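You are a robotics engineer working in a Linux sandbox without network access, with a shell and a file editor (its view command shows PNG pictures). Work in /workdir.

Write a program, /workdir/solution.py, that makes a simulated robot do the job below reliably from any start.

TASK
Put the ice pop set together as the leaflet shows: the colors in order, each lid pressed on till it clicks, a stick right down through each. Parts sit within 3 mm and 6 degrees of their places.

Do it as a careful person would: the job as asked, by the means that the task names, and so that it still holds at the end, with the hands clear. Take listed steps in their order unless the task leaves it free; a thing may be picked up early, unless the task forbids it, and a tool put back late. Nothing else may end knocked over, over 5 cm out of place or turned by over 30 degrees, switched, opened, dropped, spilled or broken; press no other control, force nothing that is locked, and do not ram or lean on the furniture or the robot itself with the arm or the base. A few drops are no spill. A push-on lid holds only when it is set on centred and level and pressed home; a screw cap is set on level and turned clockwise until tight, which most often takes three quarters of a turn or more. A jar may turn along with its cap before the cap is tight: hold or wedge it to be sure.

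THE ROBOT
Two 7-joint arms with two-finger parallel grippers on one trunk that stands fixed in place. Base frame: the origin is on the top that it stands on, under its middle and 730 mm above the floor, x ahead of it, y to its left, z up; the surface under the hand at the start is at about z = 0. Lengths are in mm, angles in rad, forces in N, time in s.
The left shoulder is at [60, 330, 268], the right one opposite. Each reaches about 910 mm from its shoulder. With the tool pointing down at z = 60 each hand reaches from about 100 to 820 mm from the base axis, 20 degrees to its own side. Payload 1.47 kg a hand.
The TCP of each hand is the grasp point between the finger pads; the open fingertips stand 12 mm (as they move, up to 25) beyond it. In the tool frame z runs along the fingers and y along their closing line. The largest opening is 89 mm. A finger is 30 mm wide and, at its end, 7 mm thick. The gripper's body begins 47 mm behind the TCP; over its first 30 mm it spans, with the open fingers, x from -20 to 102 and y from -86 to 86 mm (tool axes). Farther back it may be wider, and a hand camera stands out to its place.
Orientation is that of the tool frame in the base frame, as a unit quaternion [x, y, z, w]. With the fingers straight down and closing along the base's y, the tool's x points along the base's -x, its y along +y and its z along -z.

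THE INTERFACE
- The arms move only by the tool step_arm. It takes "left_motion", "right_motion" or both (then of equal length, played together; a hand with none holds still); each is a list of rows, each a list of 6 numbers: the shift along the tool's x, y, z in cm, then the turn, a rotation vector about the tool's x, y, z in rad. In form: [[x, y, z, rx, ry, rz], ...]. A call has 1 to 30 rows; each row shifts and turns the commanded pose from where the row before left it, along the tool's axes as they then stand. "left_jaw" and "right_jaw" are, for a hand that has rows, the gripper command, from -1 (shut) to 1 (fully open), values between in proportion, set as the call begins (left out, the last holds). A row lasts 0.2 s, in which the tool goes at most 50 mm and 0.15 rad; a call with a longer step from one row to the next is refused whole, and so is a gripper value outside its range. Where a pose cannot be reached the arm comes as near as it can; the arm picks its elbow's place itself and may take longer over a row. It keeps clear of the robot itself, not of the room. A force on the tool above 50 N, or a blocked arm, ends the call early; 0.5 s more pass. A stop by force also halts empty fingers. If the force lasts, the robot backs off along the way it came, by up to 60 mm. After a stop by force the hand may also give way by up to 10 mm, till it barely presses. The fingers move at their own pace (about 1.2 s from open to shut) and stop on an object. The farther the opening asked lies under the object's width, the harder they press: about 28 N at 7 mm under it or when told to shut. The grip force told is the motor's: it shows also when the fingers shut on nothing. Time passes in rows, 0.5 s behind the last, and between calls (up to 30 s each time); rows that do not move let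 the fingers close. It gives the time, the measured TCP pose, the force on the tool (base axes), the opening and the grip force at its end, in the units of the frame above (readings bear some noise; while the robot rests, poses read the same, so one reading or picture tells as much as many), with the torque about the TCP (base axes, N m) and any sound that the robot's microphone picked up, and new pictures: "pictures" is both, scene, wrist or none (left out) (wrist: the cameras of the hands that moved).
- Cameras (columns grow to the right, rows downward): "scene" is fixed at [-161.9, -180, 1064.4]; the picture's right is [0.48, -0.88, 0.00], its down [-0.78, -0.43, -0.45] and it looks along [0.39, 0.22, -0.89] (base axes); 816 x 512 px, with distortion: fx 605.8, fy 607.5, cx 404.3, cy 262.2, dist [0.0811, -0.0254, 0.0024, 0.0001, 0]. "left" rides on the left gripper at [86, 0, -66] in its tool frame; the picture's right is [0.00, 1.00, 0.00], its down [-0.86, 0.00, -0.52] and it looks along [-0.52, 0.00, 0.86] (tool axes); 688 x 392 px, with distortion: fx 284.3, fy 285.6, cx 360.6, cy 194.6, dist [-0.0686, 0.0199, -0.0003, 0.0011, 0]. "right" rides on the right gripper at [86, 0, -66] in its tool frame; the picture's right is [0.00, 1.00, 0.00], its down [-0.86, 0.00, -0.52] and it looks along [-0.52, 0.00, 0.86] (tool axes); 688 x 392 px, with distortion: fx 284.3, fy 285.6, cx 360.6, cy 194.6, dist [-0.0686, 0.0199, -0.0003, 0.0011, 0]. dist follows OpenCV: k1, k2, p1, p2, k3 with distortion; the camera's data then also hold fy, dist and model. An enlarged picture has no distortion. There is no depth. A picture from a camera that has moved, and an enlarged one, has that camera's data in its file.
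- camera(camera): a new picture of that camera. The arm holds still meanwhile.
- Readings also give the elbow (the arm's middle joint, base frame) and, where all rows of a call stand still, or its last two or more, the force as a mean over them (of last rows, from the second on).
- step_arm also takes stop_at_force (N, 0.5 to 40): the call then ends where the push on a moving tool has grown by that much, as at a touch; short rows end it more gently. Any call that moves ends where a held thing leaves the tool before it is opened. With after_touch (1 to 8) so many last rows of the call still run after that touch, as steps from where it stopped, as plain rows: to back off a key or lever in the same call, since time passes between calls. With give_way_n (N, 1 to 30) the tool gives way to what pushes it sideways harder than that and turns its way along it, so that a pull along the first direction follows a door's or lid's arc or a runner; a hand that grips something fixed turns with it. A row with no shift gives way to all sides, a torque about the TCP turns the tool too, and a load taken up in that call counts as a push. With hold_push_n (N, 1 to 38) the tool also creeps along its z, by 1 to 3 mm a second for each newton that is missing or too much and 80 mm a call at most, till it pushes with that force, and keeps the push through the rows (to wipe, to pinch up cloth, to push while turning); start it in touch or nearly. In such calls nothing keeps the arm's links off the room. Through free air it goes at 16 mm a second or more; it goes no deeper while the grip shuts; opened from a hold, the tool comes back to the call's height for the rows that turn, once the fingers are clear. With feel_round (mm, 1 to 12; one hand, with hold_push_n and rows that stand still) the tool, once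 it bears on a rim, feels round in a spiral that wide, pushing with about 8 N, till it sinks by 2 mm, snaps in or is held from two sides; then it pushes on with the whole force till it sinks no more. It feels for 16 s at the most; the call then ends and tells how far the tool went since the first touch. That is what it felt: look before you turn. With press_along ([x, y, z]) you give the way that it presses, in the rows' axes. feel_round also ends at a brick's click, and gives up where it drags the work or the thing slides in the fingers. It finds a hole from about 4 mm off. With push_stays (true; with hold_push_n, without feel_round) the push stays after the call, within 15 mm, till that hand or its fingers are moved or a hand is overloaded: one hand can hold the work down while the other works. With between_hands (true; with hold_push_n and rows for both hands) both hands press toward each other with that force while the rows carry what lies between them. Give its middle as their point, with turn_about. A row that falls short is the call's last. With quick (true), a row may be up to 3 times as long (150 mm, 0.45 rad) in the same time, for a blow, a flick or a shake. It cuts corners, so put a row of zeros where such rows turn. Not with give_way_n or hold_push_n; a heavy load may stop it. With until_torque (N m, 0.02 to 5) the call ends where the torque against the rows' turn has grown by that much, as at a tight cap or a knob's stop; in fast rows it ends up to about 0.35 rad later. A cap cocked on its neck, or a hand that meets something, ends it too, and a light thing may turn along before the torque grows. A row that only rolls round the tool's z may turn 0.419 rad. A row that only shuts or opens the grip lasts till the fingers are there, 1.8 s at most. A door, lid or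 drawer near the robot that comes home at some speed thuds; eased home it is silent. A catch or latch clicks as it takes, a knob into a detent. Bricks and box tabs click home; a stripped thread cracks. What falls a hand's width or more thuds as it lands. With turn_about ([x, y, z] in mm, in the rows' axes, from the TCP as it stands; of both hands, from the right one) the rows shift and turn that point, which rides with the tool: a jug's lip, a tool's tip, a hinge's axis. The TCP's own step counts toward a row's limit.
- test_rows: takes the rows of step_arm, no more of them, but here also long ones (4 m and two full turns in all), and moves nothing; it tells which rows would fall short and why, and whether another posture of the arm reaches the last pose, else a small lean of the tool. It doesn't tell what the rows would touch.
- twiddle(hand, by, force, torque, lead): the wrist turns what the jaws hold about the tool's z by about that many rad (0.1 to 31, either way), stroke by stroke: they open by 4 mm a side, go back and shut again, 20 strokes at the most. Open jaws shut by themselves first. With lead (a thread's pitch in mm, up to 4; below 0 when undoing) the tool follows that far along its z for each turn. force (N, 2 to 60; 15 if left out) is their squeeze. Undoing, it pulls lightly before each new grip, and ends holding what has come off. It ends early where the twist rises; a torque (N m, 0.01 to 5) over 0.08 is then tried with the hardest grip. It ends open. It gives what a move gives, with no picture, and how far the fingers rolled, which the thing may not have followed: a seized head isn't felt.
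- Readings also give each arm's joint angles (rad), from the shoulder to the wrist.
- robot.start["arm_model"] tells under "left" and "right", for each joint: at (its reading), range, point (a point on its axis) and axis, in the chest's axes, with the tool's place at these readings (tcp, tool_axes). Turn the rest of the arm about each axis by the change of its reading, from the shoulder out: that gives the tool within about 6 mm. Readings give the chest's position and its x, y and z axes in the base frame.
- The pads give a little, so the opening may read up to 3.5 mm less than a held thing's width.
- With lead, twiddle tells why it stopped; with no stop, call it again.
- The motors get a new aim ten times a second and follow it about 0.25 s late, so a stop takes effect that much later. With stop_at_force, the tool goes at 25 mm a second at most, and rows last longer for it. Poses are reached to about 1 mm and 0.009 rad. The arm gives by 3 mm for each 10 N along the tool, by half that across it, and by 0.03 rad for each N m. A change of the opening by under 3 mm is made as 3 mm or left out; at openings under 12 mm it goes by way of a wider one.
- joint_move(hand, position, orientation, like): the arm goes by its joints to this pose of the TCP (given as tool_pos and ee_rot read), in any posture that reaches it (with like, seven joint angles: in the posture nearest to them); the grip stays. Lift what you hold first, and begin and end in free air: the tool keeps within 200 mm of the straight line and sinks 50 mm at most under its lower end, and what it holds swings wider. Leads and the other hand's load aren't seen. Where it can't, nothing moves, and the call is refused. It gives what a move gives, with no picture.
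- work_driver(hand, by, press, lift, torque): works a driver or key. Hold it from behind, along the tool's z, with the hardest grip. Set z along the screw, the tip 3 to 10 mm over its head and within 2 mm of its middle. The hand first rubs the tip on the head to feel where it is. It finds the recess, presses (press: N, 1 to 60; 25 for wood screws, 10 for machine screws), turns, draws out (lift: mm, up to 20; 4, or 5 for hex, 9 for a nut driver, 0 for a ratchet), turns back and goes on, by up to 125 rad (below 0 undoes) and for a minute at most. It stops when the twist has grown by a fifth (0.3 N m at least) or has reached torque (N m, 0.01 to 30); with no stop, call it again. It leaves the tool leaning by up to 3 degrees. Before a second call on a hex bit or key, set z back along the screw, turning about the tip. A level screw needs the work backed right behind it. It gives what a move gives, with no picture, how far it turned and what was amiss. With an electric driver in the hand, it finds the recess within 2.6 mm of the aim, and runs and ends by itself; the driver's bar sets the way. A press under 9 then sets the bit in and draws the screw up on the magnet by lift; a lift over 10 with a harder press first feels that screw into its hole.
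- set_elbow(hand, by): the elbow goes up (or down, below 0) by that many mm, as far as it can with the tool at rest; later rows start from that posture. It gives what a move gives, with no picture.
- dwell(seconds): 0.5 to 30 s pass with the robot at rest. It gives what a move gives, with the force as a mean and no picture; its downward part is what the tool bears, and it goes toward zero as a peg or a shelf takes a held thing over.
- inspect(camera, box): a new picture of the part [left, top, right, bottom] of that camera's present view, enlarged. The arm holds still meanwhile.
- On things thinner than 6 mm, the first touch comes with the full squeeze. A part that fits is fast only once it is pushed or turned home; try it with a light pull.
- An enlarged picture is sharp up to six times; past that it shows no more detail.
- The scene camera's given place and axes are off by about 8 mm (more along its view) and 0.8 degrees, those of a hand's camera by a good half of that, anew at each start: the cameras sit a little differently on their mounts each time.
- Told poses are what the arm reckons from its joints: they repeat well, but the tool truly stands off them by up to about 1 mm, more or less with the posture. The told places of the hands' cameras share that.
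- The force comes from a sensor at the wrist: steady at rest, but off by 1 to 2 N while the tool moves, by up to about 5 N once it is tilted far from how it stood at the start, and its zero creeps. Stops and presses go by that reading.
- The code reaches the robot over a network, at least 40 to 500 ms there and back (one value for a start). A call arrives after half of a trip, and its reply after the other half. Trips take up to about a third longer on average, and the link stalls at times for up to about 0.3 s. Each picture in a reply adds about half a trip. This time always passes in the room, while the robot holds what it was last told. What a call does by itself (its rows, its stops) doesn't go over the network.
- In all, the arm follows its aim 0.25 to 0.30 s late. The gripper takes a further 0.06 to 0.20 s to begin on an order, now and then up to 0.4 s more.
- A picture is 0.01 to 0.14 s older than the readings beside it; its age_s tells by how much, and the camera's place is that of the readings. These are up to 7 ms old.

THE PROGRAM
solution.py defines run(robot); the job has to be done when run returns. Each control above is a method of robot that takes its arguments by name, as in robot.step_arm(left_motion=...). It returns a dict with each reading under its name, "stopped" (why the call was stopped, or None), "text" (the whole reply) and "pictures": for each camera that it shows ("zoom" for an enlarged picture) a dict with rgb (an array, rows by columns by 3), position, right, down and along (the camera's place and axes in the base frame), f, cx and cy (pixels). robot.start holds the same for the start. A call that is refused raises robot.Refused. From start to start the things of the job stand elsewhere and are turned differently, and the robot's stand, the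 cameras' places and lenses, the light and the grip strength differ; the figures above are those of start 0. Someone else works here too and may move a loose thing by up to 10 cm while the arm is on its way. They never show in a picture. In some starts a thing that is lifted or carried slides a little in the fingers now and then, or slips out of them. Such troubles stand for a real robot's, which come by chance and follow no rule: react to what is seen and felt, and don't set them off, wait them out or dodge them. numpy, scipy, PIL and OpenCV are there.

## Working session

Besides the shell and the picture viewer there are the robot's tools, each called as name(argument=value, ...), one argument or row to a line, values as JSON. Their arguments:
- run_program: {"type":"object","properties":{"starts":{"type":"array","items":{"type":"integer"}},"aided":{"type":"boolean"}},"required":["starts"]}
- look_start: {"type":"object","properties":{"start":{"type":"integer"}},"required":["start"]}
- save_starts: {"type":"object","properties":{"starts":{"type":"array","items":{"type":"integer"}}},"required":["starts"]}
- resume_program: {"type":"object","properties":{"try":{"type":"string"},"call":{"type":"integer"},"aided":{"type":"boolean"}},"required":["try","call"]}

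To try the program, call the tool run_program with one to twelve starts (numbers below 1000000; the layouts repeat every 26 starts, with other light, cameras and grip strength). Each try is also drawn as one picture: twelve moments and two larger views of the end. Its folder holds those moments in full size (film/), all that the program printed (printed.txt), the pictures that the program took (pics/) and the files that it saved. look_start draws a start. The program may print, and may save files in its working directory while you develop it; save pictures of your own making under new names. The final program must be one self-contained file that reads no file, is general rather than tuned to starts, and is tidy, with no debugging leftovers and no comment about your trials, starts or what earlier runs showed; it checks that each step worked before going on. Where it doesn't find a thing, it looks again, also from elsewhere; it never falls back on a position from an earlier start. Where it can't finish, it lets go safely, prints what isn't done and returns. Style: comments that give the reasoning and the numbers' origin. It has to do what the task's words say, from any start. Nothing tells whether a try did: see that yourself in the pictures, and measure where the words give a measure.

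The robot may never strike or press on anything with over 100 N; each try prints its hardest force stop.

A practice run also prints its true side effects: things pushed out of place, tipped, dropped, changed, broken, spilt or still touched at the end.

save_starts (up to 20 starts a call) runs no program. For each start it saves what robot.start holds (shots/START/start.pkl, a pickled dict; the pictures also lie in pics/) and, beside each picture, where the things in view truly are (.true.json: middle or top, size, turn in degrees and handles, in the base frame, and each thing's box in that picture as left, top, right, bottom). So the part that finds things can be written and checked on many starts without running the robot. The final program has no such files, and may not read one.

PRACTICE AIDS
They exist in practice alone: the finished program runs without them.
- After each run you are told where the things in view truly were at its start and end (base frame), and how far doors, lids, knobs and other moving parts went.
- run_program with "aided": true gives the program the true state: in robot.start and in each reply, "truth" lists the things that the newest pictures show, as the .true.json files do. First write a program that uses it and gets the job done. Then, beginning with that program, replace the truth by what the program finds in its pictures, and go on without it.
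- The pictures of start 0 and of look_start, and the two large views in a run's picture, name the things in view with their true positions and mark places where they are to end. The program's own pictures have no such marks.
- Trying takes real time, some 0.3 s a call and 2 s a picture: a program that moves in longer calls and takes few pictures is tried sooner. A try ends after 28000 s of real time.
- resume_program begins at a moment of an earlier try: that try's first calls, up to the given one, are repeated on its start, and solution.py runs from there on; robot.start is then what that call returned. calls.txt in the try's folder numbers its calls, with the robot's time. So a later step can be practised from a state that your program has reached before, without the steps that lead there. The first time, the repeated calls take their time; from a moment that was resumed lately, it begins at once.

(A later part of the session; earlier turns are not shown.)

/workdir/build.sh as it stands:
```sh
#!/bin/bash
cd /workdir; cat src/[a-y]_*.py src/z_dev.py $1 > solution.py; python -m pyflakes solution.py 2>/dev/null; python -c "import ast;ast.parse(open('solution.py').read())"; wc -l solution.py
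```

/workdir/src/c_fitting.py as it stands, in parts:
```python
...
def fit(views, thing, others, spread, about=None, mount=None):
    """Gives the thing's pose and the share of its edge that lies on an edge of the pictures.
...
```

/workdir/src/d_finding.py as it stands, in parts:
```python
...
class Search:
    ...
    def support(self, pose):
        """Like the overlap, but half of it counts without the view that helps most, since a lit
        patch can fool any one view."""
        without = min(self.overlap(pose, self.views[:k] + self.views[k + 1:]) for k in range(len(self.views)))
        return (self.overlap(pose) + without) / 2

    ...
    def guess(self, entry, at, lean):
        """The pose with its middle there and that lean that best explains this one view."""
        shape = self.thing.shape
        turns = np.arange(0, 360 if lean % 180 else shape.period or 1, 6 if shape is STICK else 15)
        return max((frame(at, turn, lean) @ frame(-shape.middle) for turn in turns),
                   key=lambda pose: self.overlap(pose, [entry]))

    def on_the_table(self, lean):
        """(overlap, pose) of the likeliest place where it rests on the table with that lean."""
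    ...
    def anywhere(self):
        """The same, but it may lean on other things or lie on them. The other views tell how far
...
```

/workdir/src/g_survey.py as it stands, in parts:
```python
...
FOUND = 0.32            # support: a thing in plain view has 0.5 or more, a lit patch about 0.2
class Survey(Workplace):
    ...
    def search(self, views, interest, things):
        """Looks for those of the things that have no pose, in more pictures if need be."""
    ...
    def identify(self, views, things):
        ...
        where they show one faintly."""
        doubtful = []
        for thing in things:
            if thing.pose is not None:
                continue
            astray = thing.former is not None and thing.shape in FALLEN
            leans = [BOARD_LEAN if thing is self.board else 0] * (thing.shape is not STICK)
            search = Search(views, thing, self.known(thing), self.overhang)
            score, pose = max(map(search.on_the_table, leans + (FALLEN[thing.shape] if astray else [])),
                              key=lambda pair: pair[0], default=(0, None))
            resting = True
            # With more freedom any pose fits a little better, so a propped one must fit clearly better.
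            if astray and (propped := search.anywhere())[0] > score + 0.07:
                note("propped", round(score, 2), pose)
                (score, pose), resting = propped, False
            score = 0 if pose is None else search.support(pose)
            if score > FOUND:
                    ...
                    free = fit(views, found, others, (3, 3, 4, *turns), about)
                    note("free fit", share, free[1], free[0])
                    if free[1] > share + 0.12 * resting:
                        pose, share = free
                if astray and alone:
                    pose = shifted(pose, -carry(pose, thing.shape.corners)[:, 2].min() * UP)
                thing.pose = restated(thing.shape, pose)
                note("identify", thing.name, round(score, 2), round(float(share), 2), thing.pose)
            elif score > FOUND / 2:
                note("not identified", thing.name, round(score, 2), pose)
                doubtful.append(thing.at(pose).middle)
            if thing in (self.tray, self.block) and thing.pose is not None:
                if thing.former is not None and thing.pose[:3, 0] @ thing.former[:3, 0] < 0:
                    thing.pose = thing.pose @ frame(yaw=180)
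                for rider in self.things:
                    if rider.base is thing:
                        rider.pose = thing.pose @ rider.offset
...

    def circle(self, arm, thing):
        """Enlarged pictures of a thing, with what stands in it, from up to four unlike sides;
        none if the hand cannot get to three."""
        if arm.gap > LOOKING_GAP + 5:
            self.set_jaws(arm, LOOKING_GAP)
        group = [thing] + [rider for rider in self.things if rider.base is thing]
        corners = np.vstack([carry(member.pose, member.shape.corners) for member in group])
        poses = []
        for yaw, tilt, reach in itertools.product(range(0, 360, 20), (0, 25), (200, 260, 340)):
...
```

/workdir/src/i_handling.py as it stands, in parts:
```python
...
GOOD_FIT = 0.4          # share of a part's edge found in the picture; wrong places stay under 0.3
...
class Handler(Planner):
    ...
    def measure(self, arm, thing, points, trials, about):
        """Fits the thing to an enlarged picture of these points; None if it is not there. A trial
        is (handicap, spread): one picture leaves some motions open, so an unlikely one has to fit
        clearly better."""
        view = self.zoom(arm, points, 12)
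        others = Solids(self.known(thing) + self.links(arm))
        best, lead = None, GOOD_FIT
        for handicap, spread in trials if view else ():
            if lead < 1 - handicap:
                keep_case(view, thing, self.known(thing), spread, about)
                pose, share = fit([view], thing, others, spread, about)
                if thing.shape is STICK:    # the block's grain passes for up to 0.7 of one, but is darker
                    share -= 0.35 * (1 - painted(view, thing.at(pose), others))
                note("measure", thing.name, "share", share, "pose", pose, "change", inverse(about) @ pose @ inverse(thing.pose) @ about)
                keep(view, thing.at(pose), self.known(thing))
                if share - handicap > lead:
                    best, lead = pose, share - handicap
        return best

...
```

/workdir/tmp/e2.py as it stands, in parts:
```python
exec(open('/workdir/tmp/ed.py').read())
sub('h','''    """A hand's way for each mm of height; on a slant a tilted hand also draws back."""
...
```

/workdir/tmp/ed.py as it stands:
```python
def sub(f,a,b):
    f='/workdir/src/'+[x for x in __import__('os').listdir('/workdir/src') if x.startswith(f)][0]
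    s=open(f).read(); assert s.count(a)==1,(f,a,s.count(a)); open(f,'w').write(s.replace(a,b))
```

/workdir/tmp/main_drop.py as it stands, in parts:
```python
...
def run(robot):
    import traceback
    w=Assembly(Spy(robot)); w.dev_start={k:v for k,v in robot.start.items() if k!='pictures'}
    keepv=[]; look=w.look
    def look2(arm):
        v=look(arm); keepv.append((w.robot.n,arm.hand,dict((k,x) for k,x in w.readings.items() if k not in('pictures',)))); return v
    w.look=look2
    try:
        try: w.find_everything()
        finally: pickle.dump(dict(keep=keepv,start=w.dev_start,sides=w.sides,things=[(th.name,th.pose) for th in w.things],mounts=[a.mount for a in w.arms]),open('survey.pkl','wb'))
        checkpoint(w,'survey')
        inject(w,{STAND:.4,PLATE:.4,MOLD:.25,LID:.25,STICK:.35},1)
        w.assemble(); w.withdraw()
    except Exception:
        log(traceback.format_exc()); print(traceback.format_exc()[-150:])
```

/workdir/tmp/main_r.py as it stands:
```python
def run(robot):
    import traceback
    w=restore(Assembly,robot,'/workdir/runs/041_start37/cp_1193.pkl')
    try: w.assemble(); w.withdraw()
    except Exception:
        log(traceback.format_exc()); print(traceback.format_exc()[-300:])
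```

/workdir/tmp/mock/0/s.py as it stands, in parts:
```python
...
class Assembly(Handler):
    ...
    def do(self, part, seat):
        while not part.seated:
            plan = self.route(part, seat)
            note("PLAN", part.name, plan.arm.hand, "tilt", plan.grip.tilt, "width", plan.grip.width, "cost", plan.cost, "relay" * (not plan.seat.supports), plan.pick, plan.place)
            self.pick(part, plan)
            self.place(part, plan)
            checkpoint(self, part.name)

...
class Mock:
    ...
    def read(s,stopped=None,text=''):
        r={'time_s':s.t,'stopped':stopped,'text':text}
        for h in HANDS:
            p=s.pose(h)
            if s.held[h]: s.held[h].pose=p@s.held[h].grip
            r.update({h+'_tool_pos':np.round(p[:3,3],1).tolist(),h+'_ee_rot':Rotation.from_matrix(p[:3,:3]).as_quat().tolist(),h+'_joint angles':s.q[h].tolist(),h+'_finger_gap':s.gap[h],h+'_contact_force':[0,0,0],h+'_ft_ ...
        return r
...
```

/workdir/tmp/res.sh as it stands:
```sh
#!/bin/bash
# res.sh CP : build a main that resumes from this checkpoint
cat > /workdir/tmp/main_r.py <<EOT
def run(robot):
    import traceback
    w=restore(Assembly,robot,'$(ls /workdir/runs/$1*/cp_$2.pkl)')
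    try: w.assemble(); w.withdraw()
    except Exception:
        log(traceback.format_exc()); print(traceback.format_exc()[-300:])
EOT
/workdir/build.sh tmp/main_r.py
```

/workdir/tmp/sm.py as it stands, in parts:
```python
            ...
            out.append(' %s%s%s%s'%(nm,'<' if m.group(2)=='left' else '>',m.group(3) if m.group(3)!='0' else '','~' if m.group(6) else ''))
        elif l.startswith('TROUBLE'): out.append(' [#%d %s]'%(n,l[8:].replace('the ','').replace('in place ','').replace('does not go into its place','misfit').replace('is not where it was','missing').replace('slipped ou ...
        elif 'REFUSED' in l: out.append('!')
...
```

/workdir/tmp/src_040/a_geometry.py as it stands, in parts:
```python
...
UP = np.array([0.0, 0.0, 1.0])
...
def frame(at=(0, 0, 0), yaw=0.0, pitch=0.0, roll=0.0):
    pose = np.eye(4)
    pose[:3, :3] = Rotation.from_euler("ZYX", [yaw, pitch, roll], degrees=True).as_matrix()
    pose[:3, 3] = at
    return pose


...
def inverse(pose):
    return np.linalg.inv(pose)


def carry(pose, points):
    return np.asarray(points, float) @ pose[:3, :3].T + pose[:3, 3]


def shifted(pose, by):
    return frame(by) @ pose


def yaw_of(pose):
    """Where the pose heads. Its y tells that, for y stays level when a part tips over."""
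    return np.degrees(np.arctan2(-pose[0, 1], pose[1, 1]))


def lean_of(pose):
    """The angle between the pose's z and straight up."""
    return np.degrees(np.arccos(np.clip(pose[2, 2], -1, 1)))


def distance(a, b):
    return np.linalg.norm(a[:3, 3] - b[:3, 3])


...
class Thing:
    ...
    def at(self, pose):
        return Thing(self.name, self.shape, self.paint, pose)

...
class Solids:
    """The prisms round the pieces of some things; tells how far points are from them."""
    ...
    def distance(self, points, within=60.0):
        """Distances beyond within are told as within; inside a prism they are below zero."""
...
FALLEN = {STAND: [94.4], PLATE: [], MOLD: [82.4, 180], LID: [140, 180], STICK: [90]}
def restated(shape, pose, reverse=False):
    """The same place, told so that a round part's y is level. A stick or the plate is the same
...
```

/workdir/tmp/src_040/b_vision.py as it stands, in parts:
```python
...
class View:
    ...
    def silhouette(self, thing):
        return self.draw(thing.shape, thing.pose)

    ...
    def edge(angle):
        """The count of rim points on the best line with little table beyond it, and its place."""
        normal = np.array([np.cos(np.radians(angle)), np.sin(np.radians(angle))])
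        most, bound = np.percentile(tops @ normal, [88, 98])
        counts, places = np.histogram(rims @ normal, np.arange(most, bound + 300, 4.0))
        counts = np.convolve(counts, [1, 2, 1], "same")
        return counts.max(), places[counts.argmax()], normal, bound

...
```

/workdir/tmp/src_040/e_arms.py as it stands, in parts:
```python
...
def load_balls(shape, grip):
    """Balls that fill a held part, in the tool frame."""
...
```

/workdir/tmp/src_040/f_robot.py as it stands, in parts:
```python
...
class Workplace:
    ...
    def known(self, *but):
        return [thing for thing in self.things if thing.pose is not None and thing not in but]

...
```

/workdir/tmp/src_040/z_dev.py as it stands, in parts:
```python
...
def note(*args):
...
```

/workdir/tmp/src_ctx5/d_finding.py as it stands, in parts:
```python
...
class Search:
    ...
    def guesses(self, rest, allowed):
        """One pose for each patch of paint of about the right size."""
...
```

```bash
cd /workdir && cat > tmp/e3.py <<'E'
exec(open('/workdir/tmp/ed.py').read())
p='/workdir/src/g_survey.py'; s=open(p).read()
a=s.index("            score, pose = max(map(search.on_the_table"); b=s.index("            elif score > FOUND / 2:")
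s=s[:a]+'''            guesses = [(*search.on_the_table(lean), True) for lean in leans + (FALLEN[thing.shape] if astray else [])]
            if astray:
                # With more freedom any pose fits a little better, so a propped one must fit clearly better.
                score, pose = search.anywhere()
                guesses.append((score - 0.07, pose, False))
            lead, pose, _ = max(guesses, key=lambda guess: guess[0], default=(0, None, True))
            score = 0 if pose is None else search.support(pose)
            if score > FOUND:
                # Between silhouettes that fit alike, the edges decide.
                fits = [(overlap, *self.refine(views, thing, pose, resting))
                        for overlap, pose, resting in guesses if pose is not None and overlap > lead - 0.12]
                note("fits", *[x for f in fits for x in f])
                _, thing.pose, share = max(fits, key=lambda each: each[0] + 0.25 * each[2])
                note("identify", thing.name, round(score, 2), round(float(share), 2), thing.pose)
'''+s[b:]
s=s.replace('''    def circle(self, arm, thing):''','''    def refine(self, views, thing, pose, resting):
        """(pose, share) from the thing's edges, for a pose from its silhouette."""
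        astray = thing.former is not None and thing.shape in FALLEN
        found, others = thing.at(pose), Solids(self.known(thing))
        about = frame(found.middle, yaw_of(pose))
        pose, share = fit(views, found, others, (4, 4, 0, 0, 0, 3 * (bool(thing.shape.period) or astray)), about)
        balls = load_balls(thing.shape, pose)
        alone = (Solids(others.things + self.fixed).distance(balls[:, :3]) > balls[:, 3] + 8).all()
        if astray and not (alone and resting):
            # A silhouette hardly shows whether one side rests on the tray's rim; the edges do.
            levers = carry(inverse(about) @ found.pose, thing.shape.corners)
            turns = [min(np.degrees(5 / np.linalg.norm(np.delete(levers, k, 1), axis=1).max()), 10) for k in range(3)]
            free = fit(views, found, others, (3, 3, 4, *turns), about)
            if free[1] > share + 0.12 * resting:
                pose, share = free
        if astray and alone:
            pose = shifted(pose, -carry(pose, thing.shape.corners)[:, 2].min() * UP)
        return restated(thing.shape, pose), share

    def circle(self, arm, thing):''')
open(p,'w').write(s)
sub('i','''        best, lead = None, GOOD_FIT
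''','''        # In the shade of the rack a fallen part shows less of its edge, but nobody moves it there.
        best, lead = None, GOOD_FIT - 0.1 * (thing.shape in FALLEN and lean_of(thing.pose) > 10 and thing.grip is not None
                                             and thing is not arm.load and distance(thing.pose, self.tray.pose) < 170)
''')
E
python tmp/e3.py && python - <<'E'
exec(open('/workdir/tmp/ed.py').read())
sub('i','''        # In the shade of the rack a fallen part shows less of its edge, but nobody moves it there.
        best, lead = None, GOOD_FIT - 0.1 * (thing.shape in FALLEN and lean_of(thing.pose) > 10 and thing.grip is not None
                                             and thing is not arm.load and distance(thing.pose, self.tray.pose) < 170)
''','''        # A part that has fallen into the tray lies in the rack's shade, and shows less of its edge.
        shaded = lean_of(thing.pose) > 10 and Solids([self.tray]).distance(thing.middle) < 30
        best, lead = None, GOOD_FIT - 0.1 * shaded
''')
E
tmp/res.sh 041_start37 1193
```

```text
2462 solution.py
```

resume_program(
  try="041_start37",
  call=1193,
)

```text
start 37: the program ran to its end; ended at 2677 s after 300 calls; force stops 0; side effects: none; picture: runs/043_start37/film.png
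truly, at the start (base frame, mm): drip tray middle [238.0, -47.0, 9.0], turned 99.0 degrees; end stand middle [407.0, 264.0, 41.0], turned -60.0 degrees; end stand middle [72.0, 244.0, 41.0], turned 60.0 degrees; rack plate middle [453.0, 35.0, 5.0], turned 90.0 degrees; red pop mold middle [248.0, 224.0, 40.0], turned -77.0 degrees; wooden stick middle [423.0, -306.0, 73.0], turned -97.0 degrees; orange pop mold middle [310.0, 325.0, 40.0], turned -53.0 degrees; wooden stick middle [419.0, -342.0, 73.0], turned -97.0 degrees; yellow pop mold middle [86.0, 92.0, 40.0], turned 169.0 degrees; wooden stick middle [414.0, -377.0, 73.0], turned -97.0 degrees; green pop mold middle [178.0, 354.0, 40.0], turned 112.0 degrees; wooden stick middle [410.0, -413.0, 73.0], turned -97.0 degrees; purple pop mold middle [333.0, 189.0, 40.0], turned 17.0 degrees; wooden stick middle [405.0, -449.0, 73.0], turned -97.0 degrees; red mold lid middle [427.0, -243.0, 12.0], turned -89.0 degrees; orange mold lid middle [329.0, -503.0, 12.0], turned -2.0 degrees
truly, at the end (base frame, mm): drip tray middle [238.0, -47.0, 9.0], turned 99.0 degrees; end stand middle [260.0, -183.0, 45.0], turned -81.0 degrees; end stand middle [216.0, 90.0, 45.0], turned -81.0 degrees; rack plate middle [238.0, -46.0, 77.0], turned 99.0 degrees; red pop mold middle [253.0, -145.0, 60.0], turned -52.0 degrees; wooden stick middle [222.0, 51.0, 92.0], turned -36.0 degrees; orange pop mold middle [245.0, -95.0, 60.0], turned 155.0 degrees; wooden stick middle [229.0, 3.0, 92.0], turned -112.0 degrees; yellow pop mold middle [239.0, -47.0, 60.0], turned -37.0 degrees; wooden stick middle [239.0, -48.0, 92.0], turned -111.0 degrees; green pop mold middle [229.0, 4.0, 60.0], turned 44.0 degrees; wooden stick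 middle [244.0, -95.0, 92.0], turned 53.0 degrees; purple pop mold middle [222.0, 51.0, 60.0], turned -37.0 degrees; wooden stick middle [253.0, -145.0, 92.0], turned 68.0 degrees; red mold lid middle [253.0, -145.0, 103.0], turned -64.0 degrees; orange mold lid middle [245.0, -95.0, 103.0], turned 119.0 degrees
```

```bash
cd /workdir && grep "PLAN\|TROUBLE\|identify\|SEEN\|NUDGE" runs/043_start37/log.txt | cut -c1-175; tmp/res.sh 040_start38 484
```

```text
PLAN green lid left tilt 15 width 12.00 cost 104.39 relay [293.9, -22.8, 42.5, 22.6, 41.3, 151.6] [400.6, 85.5, 46.5, 33.3, 27.8, 156.2]
TROUBLE the green lid is not where it was
identify green lid 0.79 0.97 [378.5, 93.5, 23.6, 75.2, 39.3, 180.0]
identify green lid 0.81 0.99 [378.9, 93.0, 23.7, 75.2, 39.1, 180.0]
PLAN green lid left tilt 65 width 44.30 cost 17.89 relay [379.6, 77.2, 32.9, 66.1, -65.1, -157.2] [380.0, 39.9, 27.7, -90.0, 35.0, -180.0]
PLAN green lid left tilt 0 width 16 cost 1.97  [378.7, 54.9, 37.5, -63.5, 0.0, -180.0] [231.4, 1.5, 128.5, -81.7, 0.0, 180.0]
PLAN stick right tilt 0 width 6 cost 0.92  [404.3, -451.7, 139.7, -97.1, 0.0, 180.0] [255.2, -145.5, 158.7, 38.9, 0.0, -180.0]
PLAN stick right tilt 0 width 6 cost 0.37  [408.8, -416.0, 139.7, -97.1, 0.0, 180.0] [245.5, -95.3, 158.7, 53.0, 0.0, -180.0]
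PLAN stick right tilt 0 width 6 cost 0.42  [413.3, -380.2, 139.7, 82.9, -0.0, -180.0] [238.1, -44.9, 158.7, 67.3, 0.0, -180.0]
PLAN stick right tilt 0 width 6 cost 0.35  [417.8, -344.5, 139.7, 82.9, -0.0, -180.0] [227.9, 2.7, 158.7, 68.1, 0.0, 180.0]
PLAN stick right tilt 0 width 6 cost 0.03  [422.2, -308.8, 139.7, 7.9, 0.0, -180.0] [222.9, 52.0, 158.7, 68.7, 0.0, 180.0]
SEEN right [0.62, -0.03] [0.93, 0.83] [-0.45, -0.74] [1.15, 0.5] [-0.31, -0.09] [4.0, 4.0, 4.0, 4.0, 3.98]
2462 solution.py
```

resume_program(
  try="040_start38",
  call=483,
)

```text
start 38: the program ran to its end; ended at 1605 s after 652 calls; force stops 0; side effects: none; picture: runs/044_start38/film.png
truly, at the start (base frame, mm): drip tray middle [358.0, -146.0, 9.0], turned -49.0 degrees; end stand middle [158.0, 12.0, 41.0], turned 33.0 degrees; end stand middle [522.0, -48.0, 41.0], turned -154.0 degrees; rack plate middle [473.0, -100.0, 5.0], turned -42.0 degrees; red pop mold middle [139.0, -216.0, 40.0], turned -38.0 degrees; wooden stick middle [666.0, -200.0, 73.0], turned -31.0 degrees; orange pop mold middle [280.0, -306.0, 40.0], turned 68.0 degrees; wooden stick middle [697.0, -219.0, 73.0], turned -31.0 degrees; yellow pop mold middle [210.0, 145.0, 40.0], turned -104.0 degrees; wooden stick middle [728.0, -237.0, 73.0], turned -31.0 degrees; green pop mold middle [108.0, 127.0, 40.0], turned -9.0 degrees; wooden stick middle [759.0, -255.0, 73.0], turned -31.0 degrees; purple pop mold middle [22.0, -129.0, 40.0], turned 40.0 degrees; wooden stick middle [790.0, -274.0, 73.0], turned -31.0 degrees; red mold lid middle [521.0, -334.0, 12.0], turned -56.0 degrees; orange mold lid middle [483.0, -589.0, 12.0], turned 127.0 degrees
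truly, at the end (base frame, mm): drip tray middle [357.0, -146.0, 9.0], turned -49.0 degrees; end stand middle [266.0, -42.0, 45.0], turned -49.0 degrees; end stand middle [448.0, -251.0, 45.0], turned -49.0 degrees; rack plate middle [357.0, -147.0, 77.0], turned -49.0 degrees; red pop mold middle [291.0, -71.0, 60.0], turned -93.0 degrees; wooden stick middle [422.0, -222.0, 92.0], turned -35.0 degrees; orange pop mold middle [324.0, -108.0, 60.0], turned -101.0 degrees; wooden stick middle [389.0, -184.0, 92.0], turned -44.0 degrees; yellow pop mold middle [357.0, -146.0, 60.0], turned 53.0 degrees; wooden stick middle [357.0, -145.0, 92.0], turned -35.0 degrees; green pop mold middle [389.0, -183.0, 60.0], turned -65.0 degrees; wooden stick middle [323.0, -108.0, 92.0], turned -1.0 degrees; purple pop mold middle [422.0, -222.0, 60.0], turned 81.0 degrees; wooden stick middle [290.0, -69.0, 91.0], turned 103.0 degrees; red mold lid middle [291.0, -71.0, 103.0], turned 75.0 degrees; orange mold lid middle [324.0, -108.0, 103.0], turned -153.0 degrees
```

```bash
cd /workdir && sed -i 's/STICK:.35},1)/STICK:.35},2)/' tmp/main_drop.py && ./build.sh tmp/main_drop.py
```

```text
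2486 solution.py
```

run_program(
  starts=[42,43,44,45,46,48],
)

```text
start 42: the program ran to its end; ended at 2062 s after 1375 calls; force stops 0; side effects: none; picture: runs/045_start42/film.png
truly, at the start (base frame, mm): drip tray middle [297.0, 119.0, 9.0], turned -101.0 degrees; end stand middle [346.0, 355.0, 41.0], turned -44.0 degrees; end stand middle [553.0, 415.0, 41.0], turned -17.0 degrees; rack plate middle [420.0, 160.0, 5.0], turned -90.0 degrees; red pop mold middle [244.0, 465.0, 40.0], turned 102.0 degrees; wooden stick middle [381.0, -95.0, 73.0], turned -91.0 degrees; orange pop mold middle [169.0, 242.0, 40.0], turned -170.0 degrees; wooden stick middle [380.0, -131.0, 73.0], turned -91.0 degrees; yellow pop mold middle [176.0, 585.0, 40.0], turned -122.0 degrees; wooden stick middle [380.0, -167.0, 73.0], turned -91.0 degrees; green pop mold middle [494.0, 142.0, 40.0], turned -99.0 degrees; wooden stick middle [380.0, -203.0, 73.0], turned -91.0 degrees; purple pop mold middle [433.0, 417.0, 40.0], turned -27.0 degrees; wooden stick middle [379.0, -239.0, 73.0], turned -91.0 degrees; red mold lid middle [281.0, -98.0, 12.0], turned -111.0 degrees; green mold lid middle [129.0, 44.0, 12.0], turned -102.0 degrees
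truly, at the end (base frame, mm): drip tray middle [298.0, 118.0, 9.0], turned -101.0 degrees; end stand middle [272.0, -17.0, 45.0], turned -101.0 degrees; end stand middle [325.0, 253.0, 45.0], turned -101.0 degrees; rack plate middle [298.0, 118.0, 77.0], turned -101.0 degrees; red pop mold middle [317.0, 215.0, 60.0], turned 58.0 degrees; wooden stick middle [278.0, 19.0, 92.0], turned 95.0 degrees; orange pop mold middle [307.0, 166.0, 60.0], turned 147.0 degrees; wooden stick middle [287.0, 69.0, 92.0], turned -57.0 degrees; yellow pop mold middle [297.0, 118.0, 60.0], turned 124.0 degrees; wooden stick middle [296.0, 118.0, 92.0], turned -43.0 degrees; green pop mold middle [287.0, 68.0, 60.0], turned -124.0 degrees; wooden stick middle [306.0, 166.0, 92.0], turned 138.0 degrees; purple pop mold middle [278.0, 19.0, 60.0], turned -55.0 degrees; wooden stick middle [317.0, 215.0, 92.0], turned -116.0 degrees; red mold lid middle [317.0, 215.0, 103.0], turned -83.0 degrees; orange mold lid middle [307.0, 166.0, 103.0], turned -168.0 degrees

start 43: the program ran to its end; ended at 1816 s after 1171 calls; force stops 0; side effects: none; picture: runs/045_start43/film.png
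truly, at the start (base frame, mm): drip tray middle [303.0, -24.0, 9.0], turned -86.0 degrees; end stand middle [147.0, 405.0, 41.0], turned -105.0 degrees; end stand middle [472.0, 229.0, 41.0], turned -130.0 degrees; rack plate middle [464.0, -19.0, 5.0], turned -85.0 degrees; red pop mold middle [344.0, 420.0, 40.0], turned -61.0 degrees; wooden stick middle [492.0, -218.0, 73.0], turned -112.0 degrees; orange pop mold middle [186.0, -18.0, 40.0], turned -51.0 degrees; wooden stick middle [478.0, -251.0, 73.0], turned -112.0 degrees; yellow pop mold middle [269.0, 192.0, 40.0], turned 109.0 degrees; wooden stick middle [465.0, -285.0, 73.0], turned -112.0 degrees; green pop mold middle [258.0, 342.0, 40.0], turned 104.0 degrees; wooden stick middle [451.0, -318.0, 73.0], turned -112.0 degrees; purple pop mold middle [165.0, 179.0, 40.0], turned 78.0 degrees; wooden stick middle [438.0, -351.0, 73.0], turned -112.0 degrees; red mold lid middle [303.0, -309.0, 12.0], turned -86.0 degrees; orange mold lid middle [152.0, -446.0, 12.0], turned 144.0 degrees
truly, at the end (base frame, mm): drip tray middle [302.0, -24.0, 9.0], turned -86.0 degrees; end stand middle [291.0, 114.0, 45.0], turned 95.0 degrees; end stand middle [314.0, -161.0, 45.0], turned 95.0 degrees; rack plate middle [303.0, -23.0, 77.0], turned -86.0 degrees; red pop mold middle [294.0, 76.0, 60.0], turned -130.0 degrees; wooden stick middle [309.0, -124.0, 92.0], turned -86.0 degrees; orange pop mold middle [298.0, 26.0, 60.0], turned -34.0 degrees; wooden stick middle [305.0, -74.0, 92.0], turned -131.0 degrees; yellow pop mold middle [302.0, -22.0, 60.0], turned 122.0 degrees; wooden stick middle [302.0, -23.0, 92.0], turned -126.0 degrees; green pop mold middle [306.0, -74.0, 60.0], turned 80.0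 degrees; wooden stick middle [298.0, 25.0, 92.0], turned -122.0 degrees; purple pop mold middle [310.0, -123.0, 60.0], turned 42.0 degrees; wooden stick middle [294.0, 76.0, 92.0], turned -113.0 degrees; red mold lid middle [294.0, 76.0, 103.0], turned -109.0 degrees; orange mold lid middle [298.0, 26.0, 103.0], turned -152.0 degrees

start 44: the program ran to its end; ended at 2257 s after 1476 calls; force stops 0; side effects: none; picture: runs/045_start44/film.png
truly, at the start (base frame, mm): drip tray middle [382.0, -154.0, 9.0], turned -46.0 degrees; end stand middle [45.0, -151.0, 41.0], turned -47.0 degrees; end stand middle [-41.0, 91.0, 41.0], turned -166.0 degrees; rack plate middle [460.0, -84.0, 5.0], turned -43.0 degrees; red pop mold middle [197.0, 62.0, 40.0], turned -26.0 degrees; wooden stick middle [616.0, -258.0, 73.0], turned -51.0 degrees; orange pop mold middle [198.0, -150.0, 40.0], turned 26.0 degrees; wooden stick middle [639.0, -286.0, 73.0], turned -51.0 degrees; yellow pop mold middle [137.0, 174.0, 40.0], turned -92.0 degrees; wooden stick middle [661.0, -314.0, 73.0], turned -51.0 degrees; green pop mold middle [299.0, 180.0, 40.0], turned 128.0 degrees; wooden stick middle [684.0, -343.0, 73.0], turned -51.0 degrees; purple pop mold middle [113.0, -195.0, 40.0], turned -147.0 degrees; wooden stick middle [706.0, -371.0, 73.0], turned -51.0 degrees; red mold lid middle [561.0, -343.0, 12.0], turned -75.0 degrees; orange mold lid middle [547.0, -561.0, 12.0], turned -16.0 degrees
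truly, at the end (base frame, mm): drip tray middle [382.0, -155.0, 9.0], turned -46.0 degrees; end stand middle [477.0, -255.0, 45.0], turned -46.0 degrees; end stand middle [287.0, -55.0, 45.0], turned 134.0 degrees; rack plate middle [382.0, -156.0, 77.0], turned -46.0 degrees; red pop mold middle [313.0, -85.0, 60.0], turned 13.0 degrees; wooden stick middle [452.0, -227.0, 92.0], turned -31.0 degrees; orange pop mold middle [347.0, -119.0, 60.0], turned 10.0 degrees; wooden stick middle [416.0, -191.0, 92.0], turned 161.0 degrees; yellow pop mold middle [383.0, -156.0, 60.0], turned -77.0 degrees; wooden stick middle [383.0, -157.0, 92.0], turned 15.0 degrees; green pop mold middle [416.0, -191.0, 60.0], turned 82.0 degrees; wooden stick middle [347.0, -119.0, 92.0], turned 15.0 degrees; purple pop mold middle [452.0, -228.0, 60.0], turned 102.0 degrees; wooden stick middle [314.0, -84.0, 91.0], turned -32.0 degrees; red mold lid middle [313.0, -85.0, 103.0], turned -64.0 degrees; orange mold lid middle [347.0, -119.0, 103.0], turned 60.0 degrees
281, in next_move
    raise Blocked(f"no hand can take the {parts[0].name} to its place")
<run_path>.Blocked: no hand can take the stick to its place

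start 45: the program ran to its end; ended at 1720 s after 937 calls; force stops 0; side effects: none; picture: runs/045_start45/film.png
truly, at the start (base frame, mm): drip tray middle [313.0, -119.0, 9.0], turned -92.0 degrees; end stand middle [449.0, 87.0, 41.0], turned 45.0 degrees; end stand middle [502.0, -147.0, 41.0], turned -7.0 degrees; rack plate middle [434.0, -123.0, 5.0], turned -87.0 degrees; red pop mold middle [224.0, 125.0, 40.0], turned 109.0 degrees; wooden stick middle [509.0, -329.0, 73.0], turned -88.0 degrees; orange pop mold middle [432.0, 248.0, 40.0], turned 96.0 degrees; wooden stick middle [510.0, -365.0, 73.0], turned -88.0 degrees; yellow pop mold middle [301.0, 348.0, 40.0], turned -179.0 degrees; wooden stick middle [512.0, -401.0, 73.0], turned -88.0 degrees; green pop mold middle [148.0, -102.0, 40.0], turned -12.0 degrees; wooden stick middle [513.0, -437.0, 73.0], turned -88.0 degrees; wooden stick middle [514.0, -473.0, 73.0], turned -88.0 degrees; red mold lid middle [410.0, -404.0, 12.0], turned -67.0 degrees; orange mold lid middle [208.0, -561.0, 12.0], turned -130.0 degrees; yellow mold lid middle [167.0, -465.0, 12.0], turned -114.0 degrees
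truly, at the end (base frame, mm): drip tray middle [313.0, -119.0, 9.0], turned -92.0 degrees; end stand middle [318.0, 19.0, 45.0], turned 88.0 degrees; end stand middle [308.0, -257.0, 45.0], turned -92.0 degrees; rack plate middle [313.0, -119.0, 77.0], turned -92.0 degrees; red pop mold middle [317.0, -19.0, 60.0], turned 90.0 degrees; wooden stick middle [308.0, -218.0, 92.0], turned -76.0 degrees; orange pop mold middle [316.0, -68.0, 60.0], turned 18.0 degrees; wooden stick middle [310.0, -169.0, 92.0], turned -5.0 degrees; yellow pop mold middle [312.0, -120.0, 60.0], turned 76.0 degrees; wooden stick middle [311.0, -120.0, 92.0], turned -3.0 degrees; green pop mold middle [310.0, -169.0, 60.0], turned -17.0 degrees; wooden stick middle [315.0, -69.0, 92.0], turned -3.0 degrees; purple pop mold middle [309.0, -218.0, 60.0], turned -74.0 degrees; wooden stick middle [317.0, -20.0, 92.0], turned 88.0 degrees; red mold lid middle [317.0, -19.0, 103.0], turned 79.0 degrees; orange mold lid middle [316.0, -68.0, 103.0], turned -27.0 degrees

start 46: the program ran to its end; ended at 1758 s after 992 calls; force stops 0; side effects: none; picture: runs/045_start46/film.png
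truly, at the start (base frame, mm): drip tray middle [284.0, -53.0, 9.0], turned -101.0 degrees; end stand middle [135.0, 466.0, 41.0], turned -152.0 degrees; rack plate middle [412.0, -54.0, 5.0], turned 90.0 degrees; red pop mold middle [454.0, 213.0, 40.0], turned -8.0 degrees; wooden stick middle [436.0, -259.0, 73.0], turned -89.0 degrees; orange pop mold middle [92.0, 213.0, 40.0], turned -55.0 degrees; wooden stick middle [436.0, -295.0, 73.0], turned -89.0 degrees; yellow pop mold middle [216.0, 260.0, 40.0], turned 42.0 degrees; wooden stick middle [436.0, -331.0, 73.0], turned -89.0 degrees; green pop mold middle [97.0, 122.0, 40.0], turned 55.0 degrees; wooden stick middle [437.0, -367.0, 73.0], turned -89.0 degrees; purple pop mold middle [590.0, 250.0, 40.0], turned 142.0 degrees; wooden stick middle [437.0, -403.0, 73.0], turned -89.0 degrees; red mold lid middle [244.0, -277.0, 12.0], turned -122.0 degrees; orange mold lid middle [114.0, -470.0, 12.0], turned -116.0 degrees; yellow mold lid middle [309.0, -358.0, 12.0], turned -109.0 degrees
truly, at the end (base frame, mm): drip tray middle [284.0, -54.0, 9.0], turned -101.0 degrees; end stand middle [257.0, -189.0, 45.0], turned 79.0 degrees; end stand middle [311.0, 81.0, 45.0], turned 79.0 degrees; rack plate middle [284.0, -55.0, 77.0], turned 79.0 degrees; red pop mold middle [305.0, 42.0, 60.0], turned -62.0 degrees; wooden stick middle [266.0, -153.0, 92.0], turned -59.0 degrees; orange pop mold middle [294.0, -5.0, 60.0], turned -82.0 degrees; wooden stick middle [276.0, -104.0, 92.0], turned -55.0 degrees; yellow pop mold middle [284.0, -55.0, 60.0], turned 90.0 degrees; wooden stick middle [319.0, -59.0, 167.0], turned -73.0 degrees; green pop mold middle [276.0, -104.0, 60.0], turned 88.0 degrees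; wooden stick middle [294.0, -6.0, 92.0], turned -76.0 degrees; purple pop mold middle [266.0, -153.0, 60.0], turned 56.0 degrees; wooden stick middle [305.0, 42.0, 92.0], turned -87.0 degrees; red mold lid middle [305.0, 42.0, 103.0], turned 146.0 degrees; orange mold lid middle [294.0, -5.0, 103.0], turned 44.0 degrees
281, in next_move
    raise Blocked(f"no hand can take the {parts[0].name} to its place")
<run_path>.Blocked: no hand can take the stick to its place

start 48: the program ran to its end; ended at 2929 s after 1753 calls; force stops 0; side effects: pop stick3 on the floor; picture: runs/045_start48/film.png
truly, at the start (base frame, mm): drip tray middle [191.0, 148.0, 9.0], turned 98.0 degrees; end stand middle [255.0, 446.0, 41.0], turned -171.0 degrees; end stand middle [173.0, 387.0, 41.0], turned -83.0 degrees; rack plate middle [403.0, 172.0, 5.0], turned -89.0 degrees; red pop mold middle [263.0, 531.0, 40.0], turned 92.0 degrees; wooden stick middle [444.0, -45.0, 73.0], turned -90.0 degrees; orange pop mold middle [388.0, 624.0, 40.0], turned 104.0 degrees; wooden stick middle [444.0, -81.0, 73.0], turned -90.0 degrees; yellow pop mold middle [70.0, 535.0, 40.0], turned 81.0 degrees; wooden stick middle [444.0, -117.0, 73.0], turned -90.0 degrees; green pop mold middle [439.0, 471.0, 40.0], turned -59.0 degrees; wooden stick middle [444.0, -153.0, 73.0], turned -90.0 degrees; purple pop mold middle [325.0, 311.0, 40.0], turned 144.0 degrees; wooden stick middle [443.0, -189.0, 73.0], turned -90.0 degrees; red mold lid middle [286.0, -89.0, 12.0], turned -123.0 degrees; yellow mold lid middle [272.0, -201.0, 12.0], turned -161.0 degrees
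truly, at the end (base frame, mm): drip tray middle [193.0, 150.0, 9.0], turned 98.0 degrees; end stand middle [175.0, 287.0, 45.0], turned 98.0 degrees; end stand middle [212.0, 13.0, 45.0], turned -82.0 degrees; rack plate middle [194.0, 150.0, 77.0], turned 98.0 degrees; wooden stick middle [180.0, 249.0, 92.0], turned -97.0 degrees; orange pop mold middle [201.0, 99.0, 60.0], turned 128.0 degrees; wooden stick middle [188.0, 199.0, 92.0], turned 112.0 degrees; yellow pop mold middle [195.0, 149.0, 60.0], turned 143.0 degrees; wooden stick middle [-175.0, -213.0, -727.0], turned 179.0 degrees; green pop mold middle [188.0, 198.0, 60.0], turned 66.0 degrees; wooden stick middle [201.0, 99.0, 92.0], turned -113.0 degrees; purple pop mold middle [179.0, 249.0, 60.0], turned 107.0 degrees; wooden stick middle [207.0, 49.0, 92.0], turned -111.0 degrees; red mold lid middle [207.0, 49.0, 103.0], turned -110.0 degrees; orange mold lid middle [201.0, 99.0, 103.0], turned 11.0 degrees; yellow mold lid middle [195.0, 149.0, 103.0], turned -168.0 degrees
", line 2317, in assemble
    raise Trouble(f"the {part.name} would not go into its place")
<run_path>.Trouble: the stick would not go into its place
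```

```bash
cd /workdir && python tmp/sm.py 045 | grep -v "NUDGE\|SEEN\|low:" | sed 's/\[#[0-9]* INJECT[^]]*\] //g; s/slipped out of hand/DROP/g' | fold -w 230
```

```text
045_start42:  cal:plate 4 0.95 cal:plate 4 0.96 survey#63 a< a< rP> [#142 rack plate DROP] rP> rM<-15 oM<-30 [#251 orange mold DROP] oM>22~ oM>37~! [#350 orange mold misfit] oM>-15 [#374 orange mold missing] oM<15 yM< gM< pM< [#50
1 purple mold DROP] pM>37~ [#555 purple mold DROP] pM<37~ pM> rL> oL>-30~ oL> yL< [#790 yellow lid misfit] gL> [#843 green lid DROP] gL> pL< i> i< [#1012 stick DROP] i>45 [#1063 stick DROP] i>45 i< i< i< [#1200 stick DROP] i>30~ i
>30
   t 2035.2 cpu 205
045_start43:  cal:plate 4 0.98 cal:plate 4 0.99 survey#63 a<30 [#77 stand DROP] a< a<45~ a<60~ a> rP< rM< oM< yM> gM>15 pM>-15 [#368 purple mold missing] pM>22~ pM>37~ pM> rL< oL>-30~ oL< yL<-30~ [#622 yellow lid DROP] yL< [#689 y
ellow lid misfit] gL<-23~ gL< pL>-30~ [#798 purple lid DROP] pL>-30~ pL< i> i> i> [#972 stick DROP] i<~ i<45 i> i>
   t 1786.8 cpu 182
045_start44:  cal:plate 4 0.99 cal:plate 4 0.99 survey#66 a>-30~ [#86 stand DROP] a<~ a<60~! a< a>-15 rP< [#250 rack plate DROP] rP< [#296 rack plate DROP] rP< [#343 rack plate DROP] rP< [#403 rack plate misfit] rM> [#436 red mold
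 missing] rM>30~ rM<37~ rM< oM< yM>-15 gM> pM>-30 [#651 purple mold DROP] pM>37~ pM> rL> oL> yL> gL> pL> [#905 purple lid DROP] pL<~ [#966 purple lid missing] pL>65~ pL< i> [#1092 stick DROP] i>45 i> i> i> [#1223 stick DROP] i> [#
1271 stick misfit] [#1284 stick misfit] [#1297 stick misfit] i>45 [#1356 stick missing] i> [#1378 stick missing] i> i>-15~ [#1438 stick missing]
  END #1476 <run_path>.Blocked: no hand can take the stick to its place
   t 2257.2 cpu 275
045_start45:  cal:plate 4 0.98 cal:plate 4 0.99 survey#65 a> a< [#119 stand DROP] a>45~ [#182 stand missing] a>30~ a>45~ a>-15 rP< rM> oM< yM<-15 gM< pM<-30 rL> oL> yL>-30~ yL> gL>-30~ gL< pL> i> [#739 stick DROP] i>30 i> i> i> i>
   t 1687.8 cpu 144
045_start46:  cal:plate 4 0.98 cal:plate 4 0.98 survey#81 a<-23 a< [#132 stand DROP] a<-15 rP> rM< oM<-23 yM>-15? [#291 right hand cannot get down to yellow mold] yM>-23 gM> pM< rL<!?!?!?!?!? [#398 left arm finds no way to [ 243. 
-278.  135.]] rL< [#420 red lid DROP] rL> oL>-30~ [#514 orange lid DROP] oL>-23~ oL> yL> gL>-30~ gL< pL> i> i> [#794 stick DROP] i> i> [#863 stick DROP] i> i> [#939 stick DROP] i<60
  END #992 <run_path>.Blocked: no hand can take the stick to its place
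   t 1756.9 cpu 165
045_start48:  cal:plate 4 0.92 cal:plate 4 0.93 survey#96 a<-23 a<~ a<-23 rP> rM< [#229 red mold DROP] rM<37~ rM< oM< [#326 orange mold DROP] yM<-23 [#388 yellow mold misfit] [#401 yellow mold misfit] [#413 yellow mold misfit] yM>
-15 [#483 yellow mold misfit] [#495 yellow mold misfit] [#508 yellow mold misfit] yM>-15 [#565 yellow mold DROP] gM<-23 pM<-30 oM<-30~ [#662 fingers did not shut on orange mold as they should] oM>-30~ [#680 fingers did not shut on
 orange mold as they should] oM>30~ [#694 fingers did not shut on orange mold as they should] oM<30~ [#711 fingers did not shut on orange mold as they should] oM<45~ [#729 left arm finds no way to [324. 187. 144.]] oM>37~ oM> yM<~
! yM>22~ yM>37~! yM> rL> oL<-30~ oL> yL< [#1077 yellow lid misfit] gL< [#1133 green lid misfit] [#1154 green lid misfit] pL<-15 i> i> i> [#1313 stick DROP] i>45 [#1361 stick missing] i>45 [#1403 fingers did not shut on stick as th
ey should] i>30~ [#1418 fingers did not shut on stick as they should] i>-15 i<-15 [#1473 stick DROP] i>30 i>-30~ [#1540 stick missing] i>45 [#1578 fingers did not shut on stick as they should] i>30~ [#1593 fingers did not shut on 
stick as they should] i>~ [#1607 fingers did not shut on stick as they should] i>~ [#1617 stick missing] i>-30~ [#1658 stick missing] i>~ [#1691 stick missing] i>-30~ [#1727 stick missing]
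  END #1753 <run_path>.Trouble: the stick would not go into its place
   t 2928.2 cpu 331
```

```bash
cd /workdir && f(){ awk -v a=$2 -v b=$3 '/^   #/{split($1,x,"#"); n=x[2]+0} n>=a&&n<=b' runs/$1/log.txt | grep "PLAN\|TROUBLE\|identify\|placed\|touch\|measure\|fit pic\|confirm" | paste -sd'\n' | sed ':a;N;$!ba;s/\n *fit picture/ pic/g; s/change \[[^]]*\]//g' | cut -c1-165; }; f 045_start44 1200 1476; echo; f 045_start46 930 992
```

```text
touch stick off [1.32, 0.42, -0.64]
measure stick share 0.95 pose [380.8, -157.1, 24.0, -166.1, 0.1, 0.2]  pic 193
placed stick off seat [-1.2, -0.5, -0.0, 135.2, 0.1, 0.2] in tray [-0.5, -2.3, 24.0, -119.3, 0.1, 0.2]
PLAN stick right tilt 0 width 6 cost 0.21  [637.6, -289.1, 139.7, -51.3, -0.0, -180.0] [413.5, -188.9, 158.7, -1.7, 0.0, 180.0]
measure stick share 0.98 pose [637.3, -284.8, 5.0, 128.7, 0.4, -0.2]  pic 194
measure green lid share 0.95 pose [414.6, -190.9, 91.1, 43.3, 0.0, -0.0]  pic 195
TROUBLE INJECT 364 -187 268
TROUBLE the stick slipped out of the hand
identify stick 0.76 0.98 [369.6, -187.6, 0.0, 0.0, -1.2, -0.0]
identify stick 0.83 0.72 [367.8, -188.3, -3.9, 1.5, -0.3, 2.4]
PLAN stick right tilt 0 width 6 cost 6.05  [367.4, -193.9, 130.6, -103.5, 2.4, 179.6] [414.6, -190.9, 158.7, -76.7, -0.0, 180.0]
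measure stick share 0.77 pose [365.6, -187.9, -4.0, 1.5, -0.9, 0.2]  pic 196
measure stick share 0.77 pose [366.5, -187.1, -4.0, 1.5, -1.4, 0.8]  pic 197
measure green lid share 0.94 pose [415.6, -189.2, 91.0, 43.3, 0.0, -0.0]  pic 198
measure stick share 1.00 pose [389.6, -85.9, 150.5, 28.4, -0.9, 3.7]  pic 199
touch stick off [0.51, -0.02, 83.33]
TROUBLE in place the stick does not go into its place
measure green lid share 0.94 pose [415.9, -189.1, 91.0, 43.3, 0.0, -0.0]  pic 200
measure stick share 1.00 pose [400.1, -135.0, 200.4, 28.6, -0.6, 3.4]  pic 201
touch stick off [0.62, 0.4, 83.04]
TROUBLE in place the stick does not go into its place
measure green lid share 0.93 pose [416.2, -189.3, 91.0, 43.3, 0.0, -0.0]  pic 202
measure stick share 1.00 pose [401.1, -136.1, 200.3, 28.4, -0.7, 3.0]  pic 203
touch stick off [0.32, -0.22, 80.64]
TROUBLE the stick does not go into its place
identify stick 0.67 0.88 [294.1, -146.2, 3.0, -87.6, 90.0, 0.0]
identify stick 0.72 0.64 [299.1, -282.0, 3.0, 92.2, 90.0, 0.0]
PLAN stick right tilt 45 width 6 cost 9.18  [298.4, -263.9, 28.9, 92.2, -45.0, 180.0] [408.8, -214.0, 140.8, -106.7, 45.0, 180.0]
measure stick share 1.00 pose [293.3, -148.9, 2.9, -87.7, 90.0, 0.0]  pic 204
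measure stick share 0.95 pose [293.5, -149.9, 2.9, -87.8, 90.0, 0.0]  pic 205
measure green lid share 0.72 pose [416.8, -189.7, 91.1, 43.3, 0.0, -0.0]  pic 206
measure green lid share 0.71 pose [416.8, -189.6, 91.0, 43.3, 0.0, -0.0]  pic 207
measure stick share 0.99 pose [416.7, -186.8, 150.1, 73.2, -1.0, 0.1]  pic 208
touch stick off [0.71, -0.16, 2.29]
measure stick share 1.00 pose [418.3, -181.5, 24.1, 73.5, -0.0, 0.5]  pic 209
placed stick off seat [6.7, 4.9, 0.0, 30.1, -0.0, 0.5] in tray [43.0, 8.3, 24.0, 120.2, -0.0, 0.5]
TROUBLE the stick is not where it was
confirm tray 0.79 [382.8, -153.2, 0.0, -46.5, 0.0, 0.0]
identify stick 0.63 0.55 [433.1, -174.5, 30.2, -136.1, 10.9, 0.0]
PLAN stick right tilt 0 width 6 cost 0.39  [414.8, -192.1, 162.5, 43.9, -10.9, 180.0] [416.8, -189.7, 158.7, 133.3, 0.0, -180.0]
measure stick share 0.30 pose [436.9, -172.5, 30.2, -139.9, 10.9, 0.0]  pic 210
measure stick share 0.12 pose [433.2, -174.3, 30.2, -136.8, 10.9, 0.0]  pic 211
measure stick share 0.00 pose [437.2, -172.8, 30.2, -136.9, 10.9, 0.0]  pic 212
measure stick share -0.09 pose [433.0, -173.6, 30.2, -136.0, 10.9, -0.0]  pic 213
measure stick share -0.02 pose [432.8, -169.1, 30.2, -134.6, 10.9, -0.0]  pic 214
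measure stick share -0.10 pose [432.2, -174.1, 30.2, -135.8, 10.9, -0.0]  pic 215
TROUBLE the stick is not where it was
identify stick 0.48 0.59 [134.4, -457.3, 3.0, -45.1, 90.0, 0.0]
PLAN stick right tilt 0 width 6 cost 0.03  [615.2, -261.0, 139.7, -141.3, 0.0, -180.0] [450.6, -226.7, 158.7, -135.4, 0.0, -180.0]
measure stick share 1.00 pose [619.0, -255.5, 5.1, 128.7, -1.8, 0.6]  pic 216
measure stick share 0.98 pose [617.8, -256.4, 5.0, 128.6, -1.8, 1.3]  pic 217
measure purple lid share 0.96 pose [453.3, -227.2, 91.1, 149.6, 0.0, 0.0]  pic 218
measure stick share 0.92 pose [498.1, -276.0, 149.6, 134.9, -0.2, 0.4]  pic 219
touch stick off [-0.13, -0.74, -0.21]
measure stick share 1.00 pose [454.5, -225.3, 24.0, 134.9, -0.2, 0.1]  pic 220
placed stick off seat [-0.0, -2.2, -0.0, -14.7, -0.2, 0.1] in tray [99.6, 4.7, 24.0, -178.4, -0.2, 0.1]
PLAN stick right tilt -15 width 6 cost 17.35 relay [177.2, -500.3, 28.5, -45.1, 15.0, 180.0] [283.2, -270.0, 28.5, -0.0, 15.0, 180.0]
measure stick share 0.43 pose [134.0, -462.3, 3.0, -45.3, 90.0, 0.0]  pic 221
measure stick share 0.07 pose [135.9, -456.0, 3.0, -45.2, 90.0, 0.0]  pic 222
measure stick share 0.20 pose [135.6, -455.4, 3.0, -45.2, 90.0, 0.0]  pic 223
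measure stick share 0.35 pose [134.8, -462.9, 3.0, -45.2, 90.0, 0.0]  pic 224
TROUBLE the stick is not where it was
identify stick 0.34 0.00 [452.0, -153.1, 1.5, -134.7, 16.0, 0.0]
identify stick 0.67 0.82 [415.6, -196.3, 15.9, 20.6, 1.8, -2.4]

measure stick share 0.87 pose [431.6, -262.1, 5.0, 90.4, -0.4, 1.9]  pic 140
measure stick share 0.87 pose [431.6, -262.2, 5.0, 90.4, -0.4, 1.9]  pic 141
TROUBLE INJECT 310 -167 211
TROUBLE the stick slipped out of the hand
identify stick 0.71 0.99 [280.8, -283.4, 3.0, 55.2, 90.0, 0.0]
identify stick 0.83 0.83 [281.5, -284.1, 3.0, 55.1, 90.0, 0.0]
PLAN stick left tilt 60 width 6 cost 10.17  [352.0, -182.9, 26.1, -124.9, -60.0, 180.0] [288.0, -157.9, 147.3, -11.3, 30.0, 180.0]
measure stick share 1.00 pose [281.9, -285.3, 3.0, 55.6, 90.0, 0.0]  pic 142
measure stick share 0.91 pose [281.0, -285.2, 3.0, 55.6, 90.0, 0.0]  pic 143
measure purple lid share 0.92 pose [264.6, -154.7, 91.0, 108.7, 0.0, 0.0]  pic 144
measure stick share 0.87 pose [263.4, -155.2, 149.1, 168.9, -1.2, 0.4]  pic 145
measure stick share 0.87 pose [263.3, -155.2, 149.1, 168.9, -1.5, 0.4]  pic 146
touch stick off [0.24, 0.24, -1.15]
measure stick share 0.88 pose [265.1, -153.2, 24.0, 168.9, -0.0, -0.5]  pic 147
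measure stick share 0.87 pose [265.2, -153.5, 24.1, 168.9, -0.0, -0.4]  pic 148
placed stick off seat [1.3, -0.9, 0.0, 60.2, -0.0, -0.5] in tray [100.3, 2.1, 24.0, -89.5, -0.0, -0.5]
```

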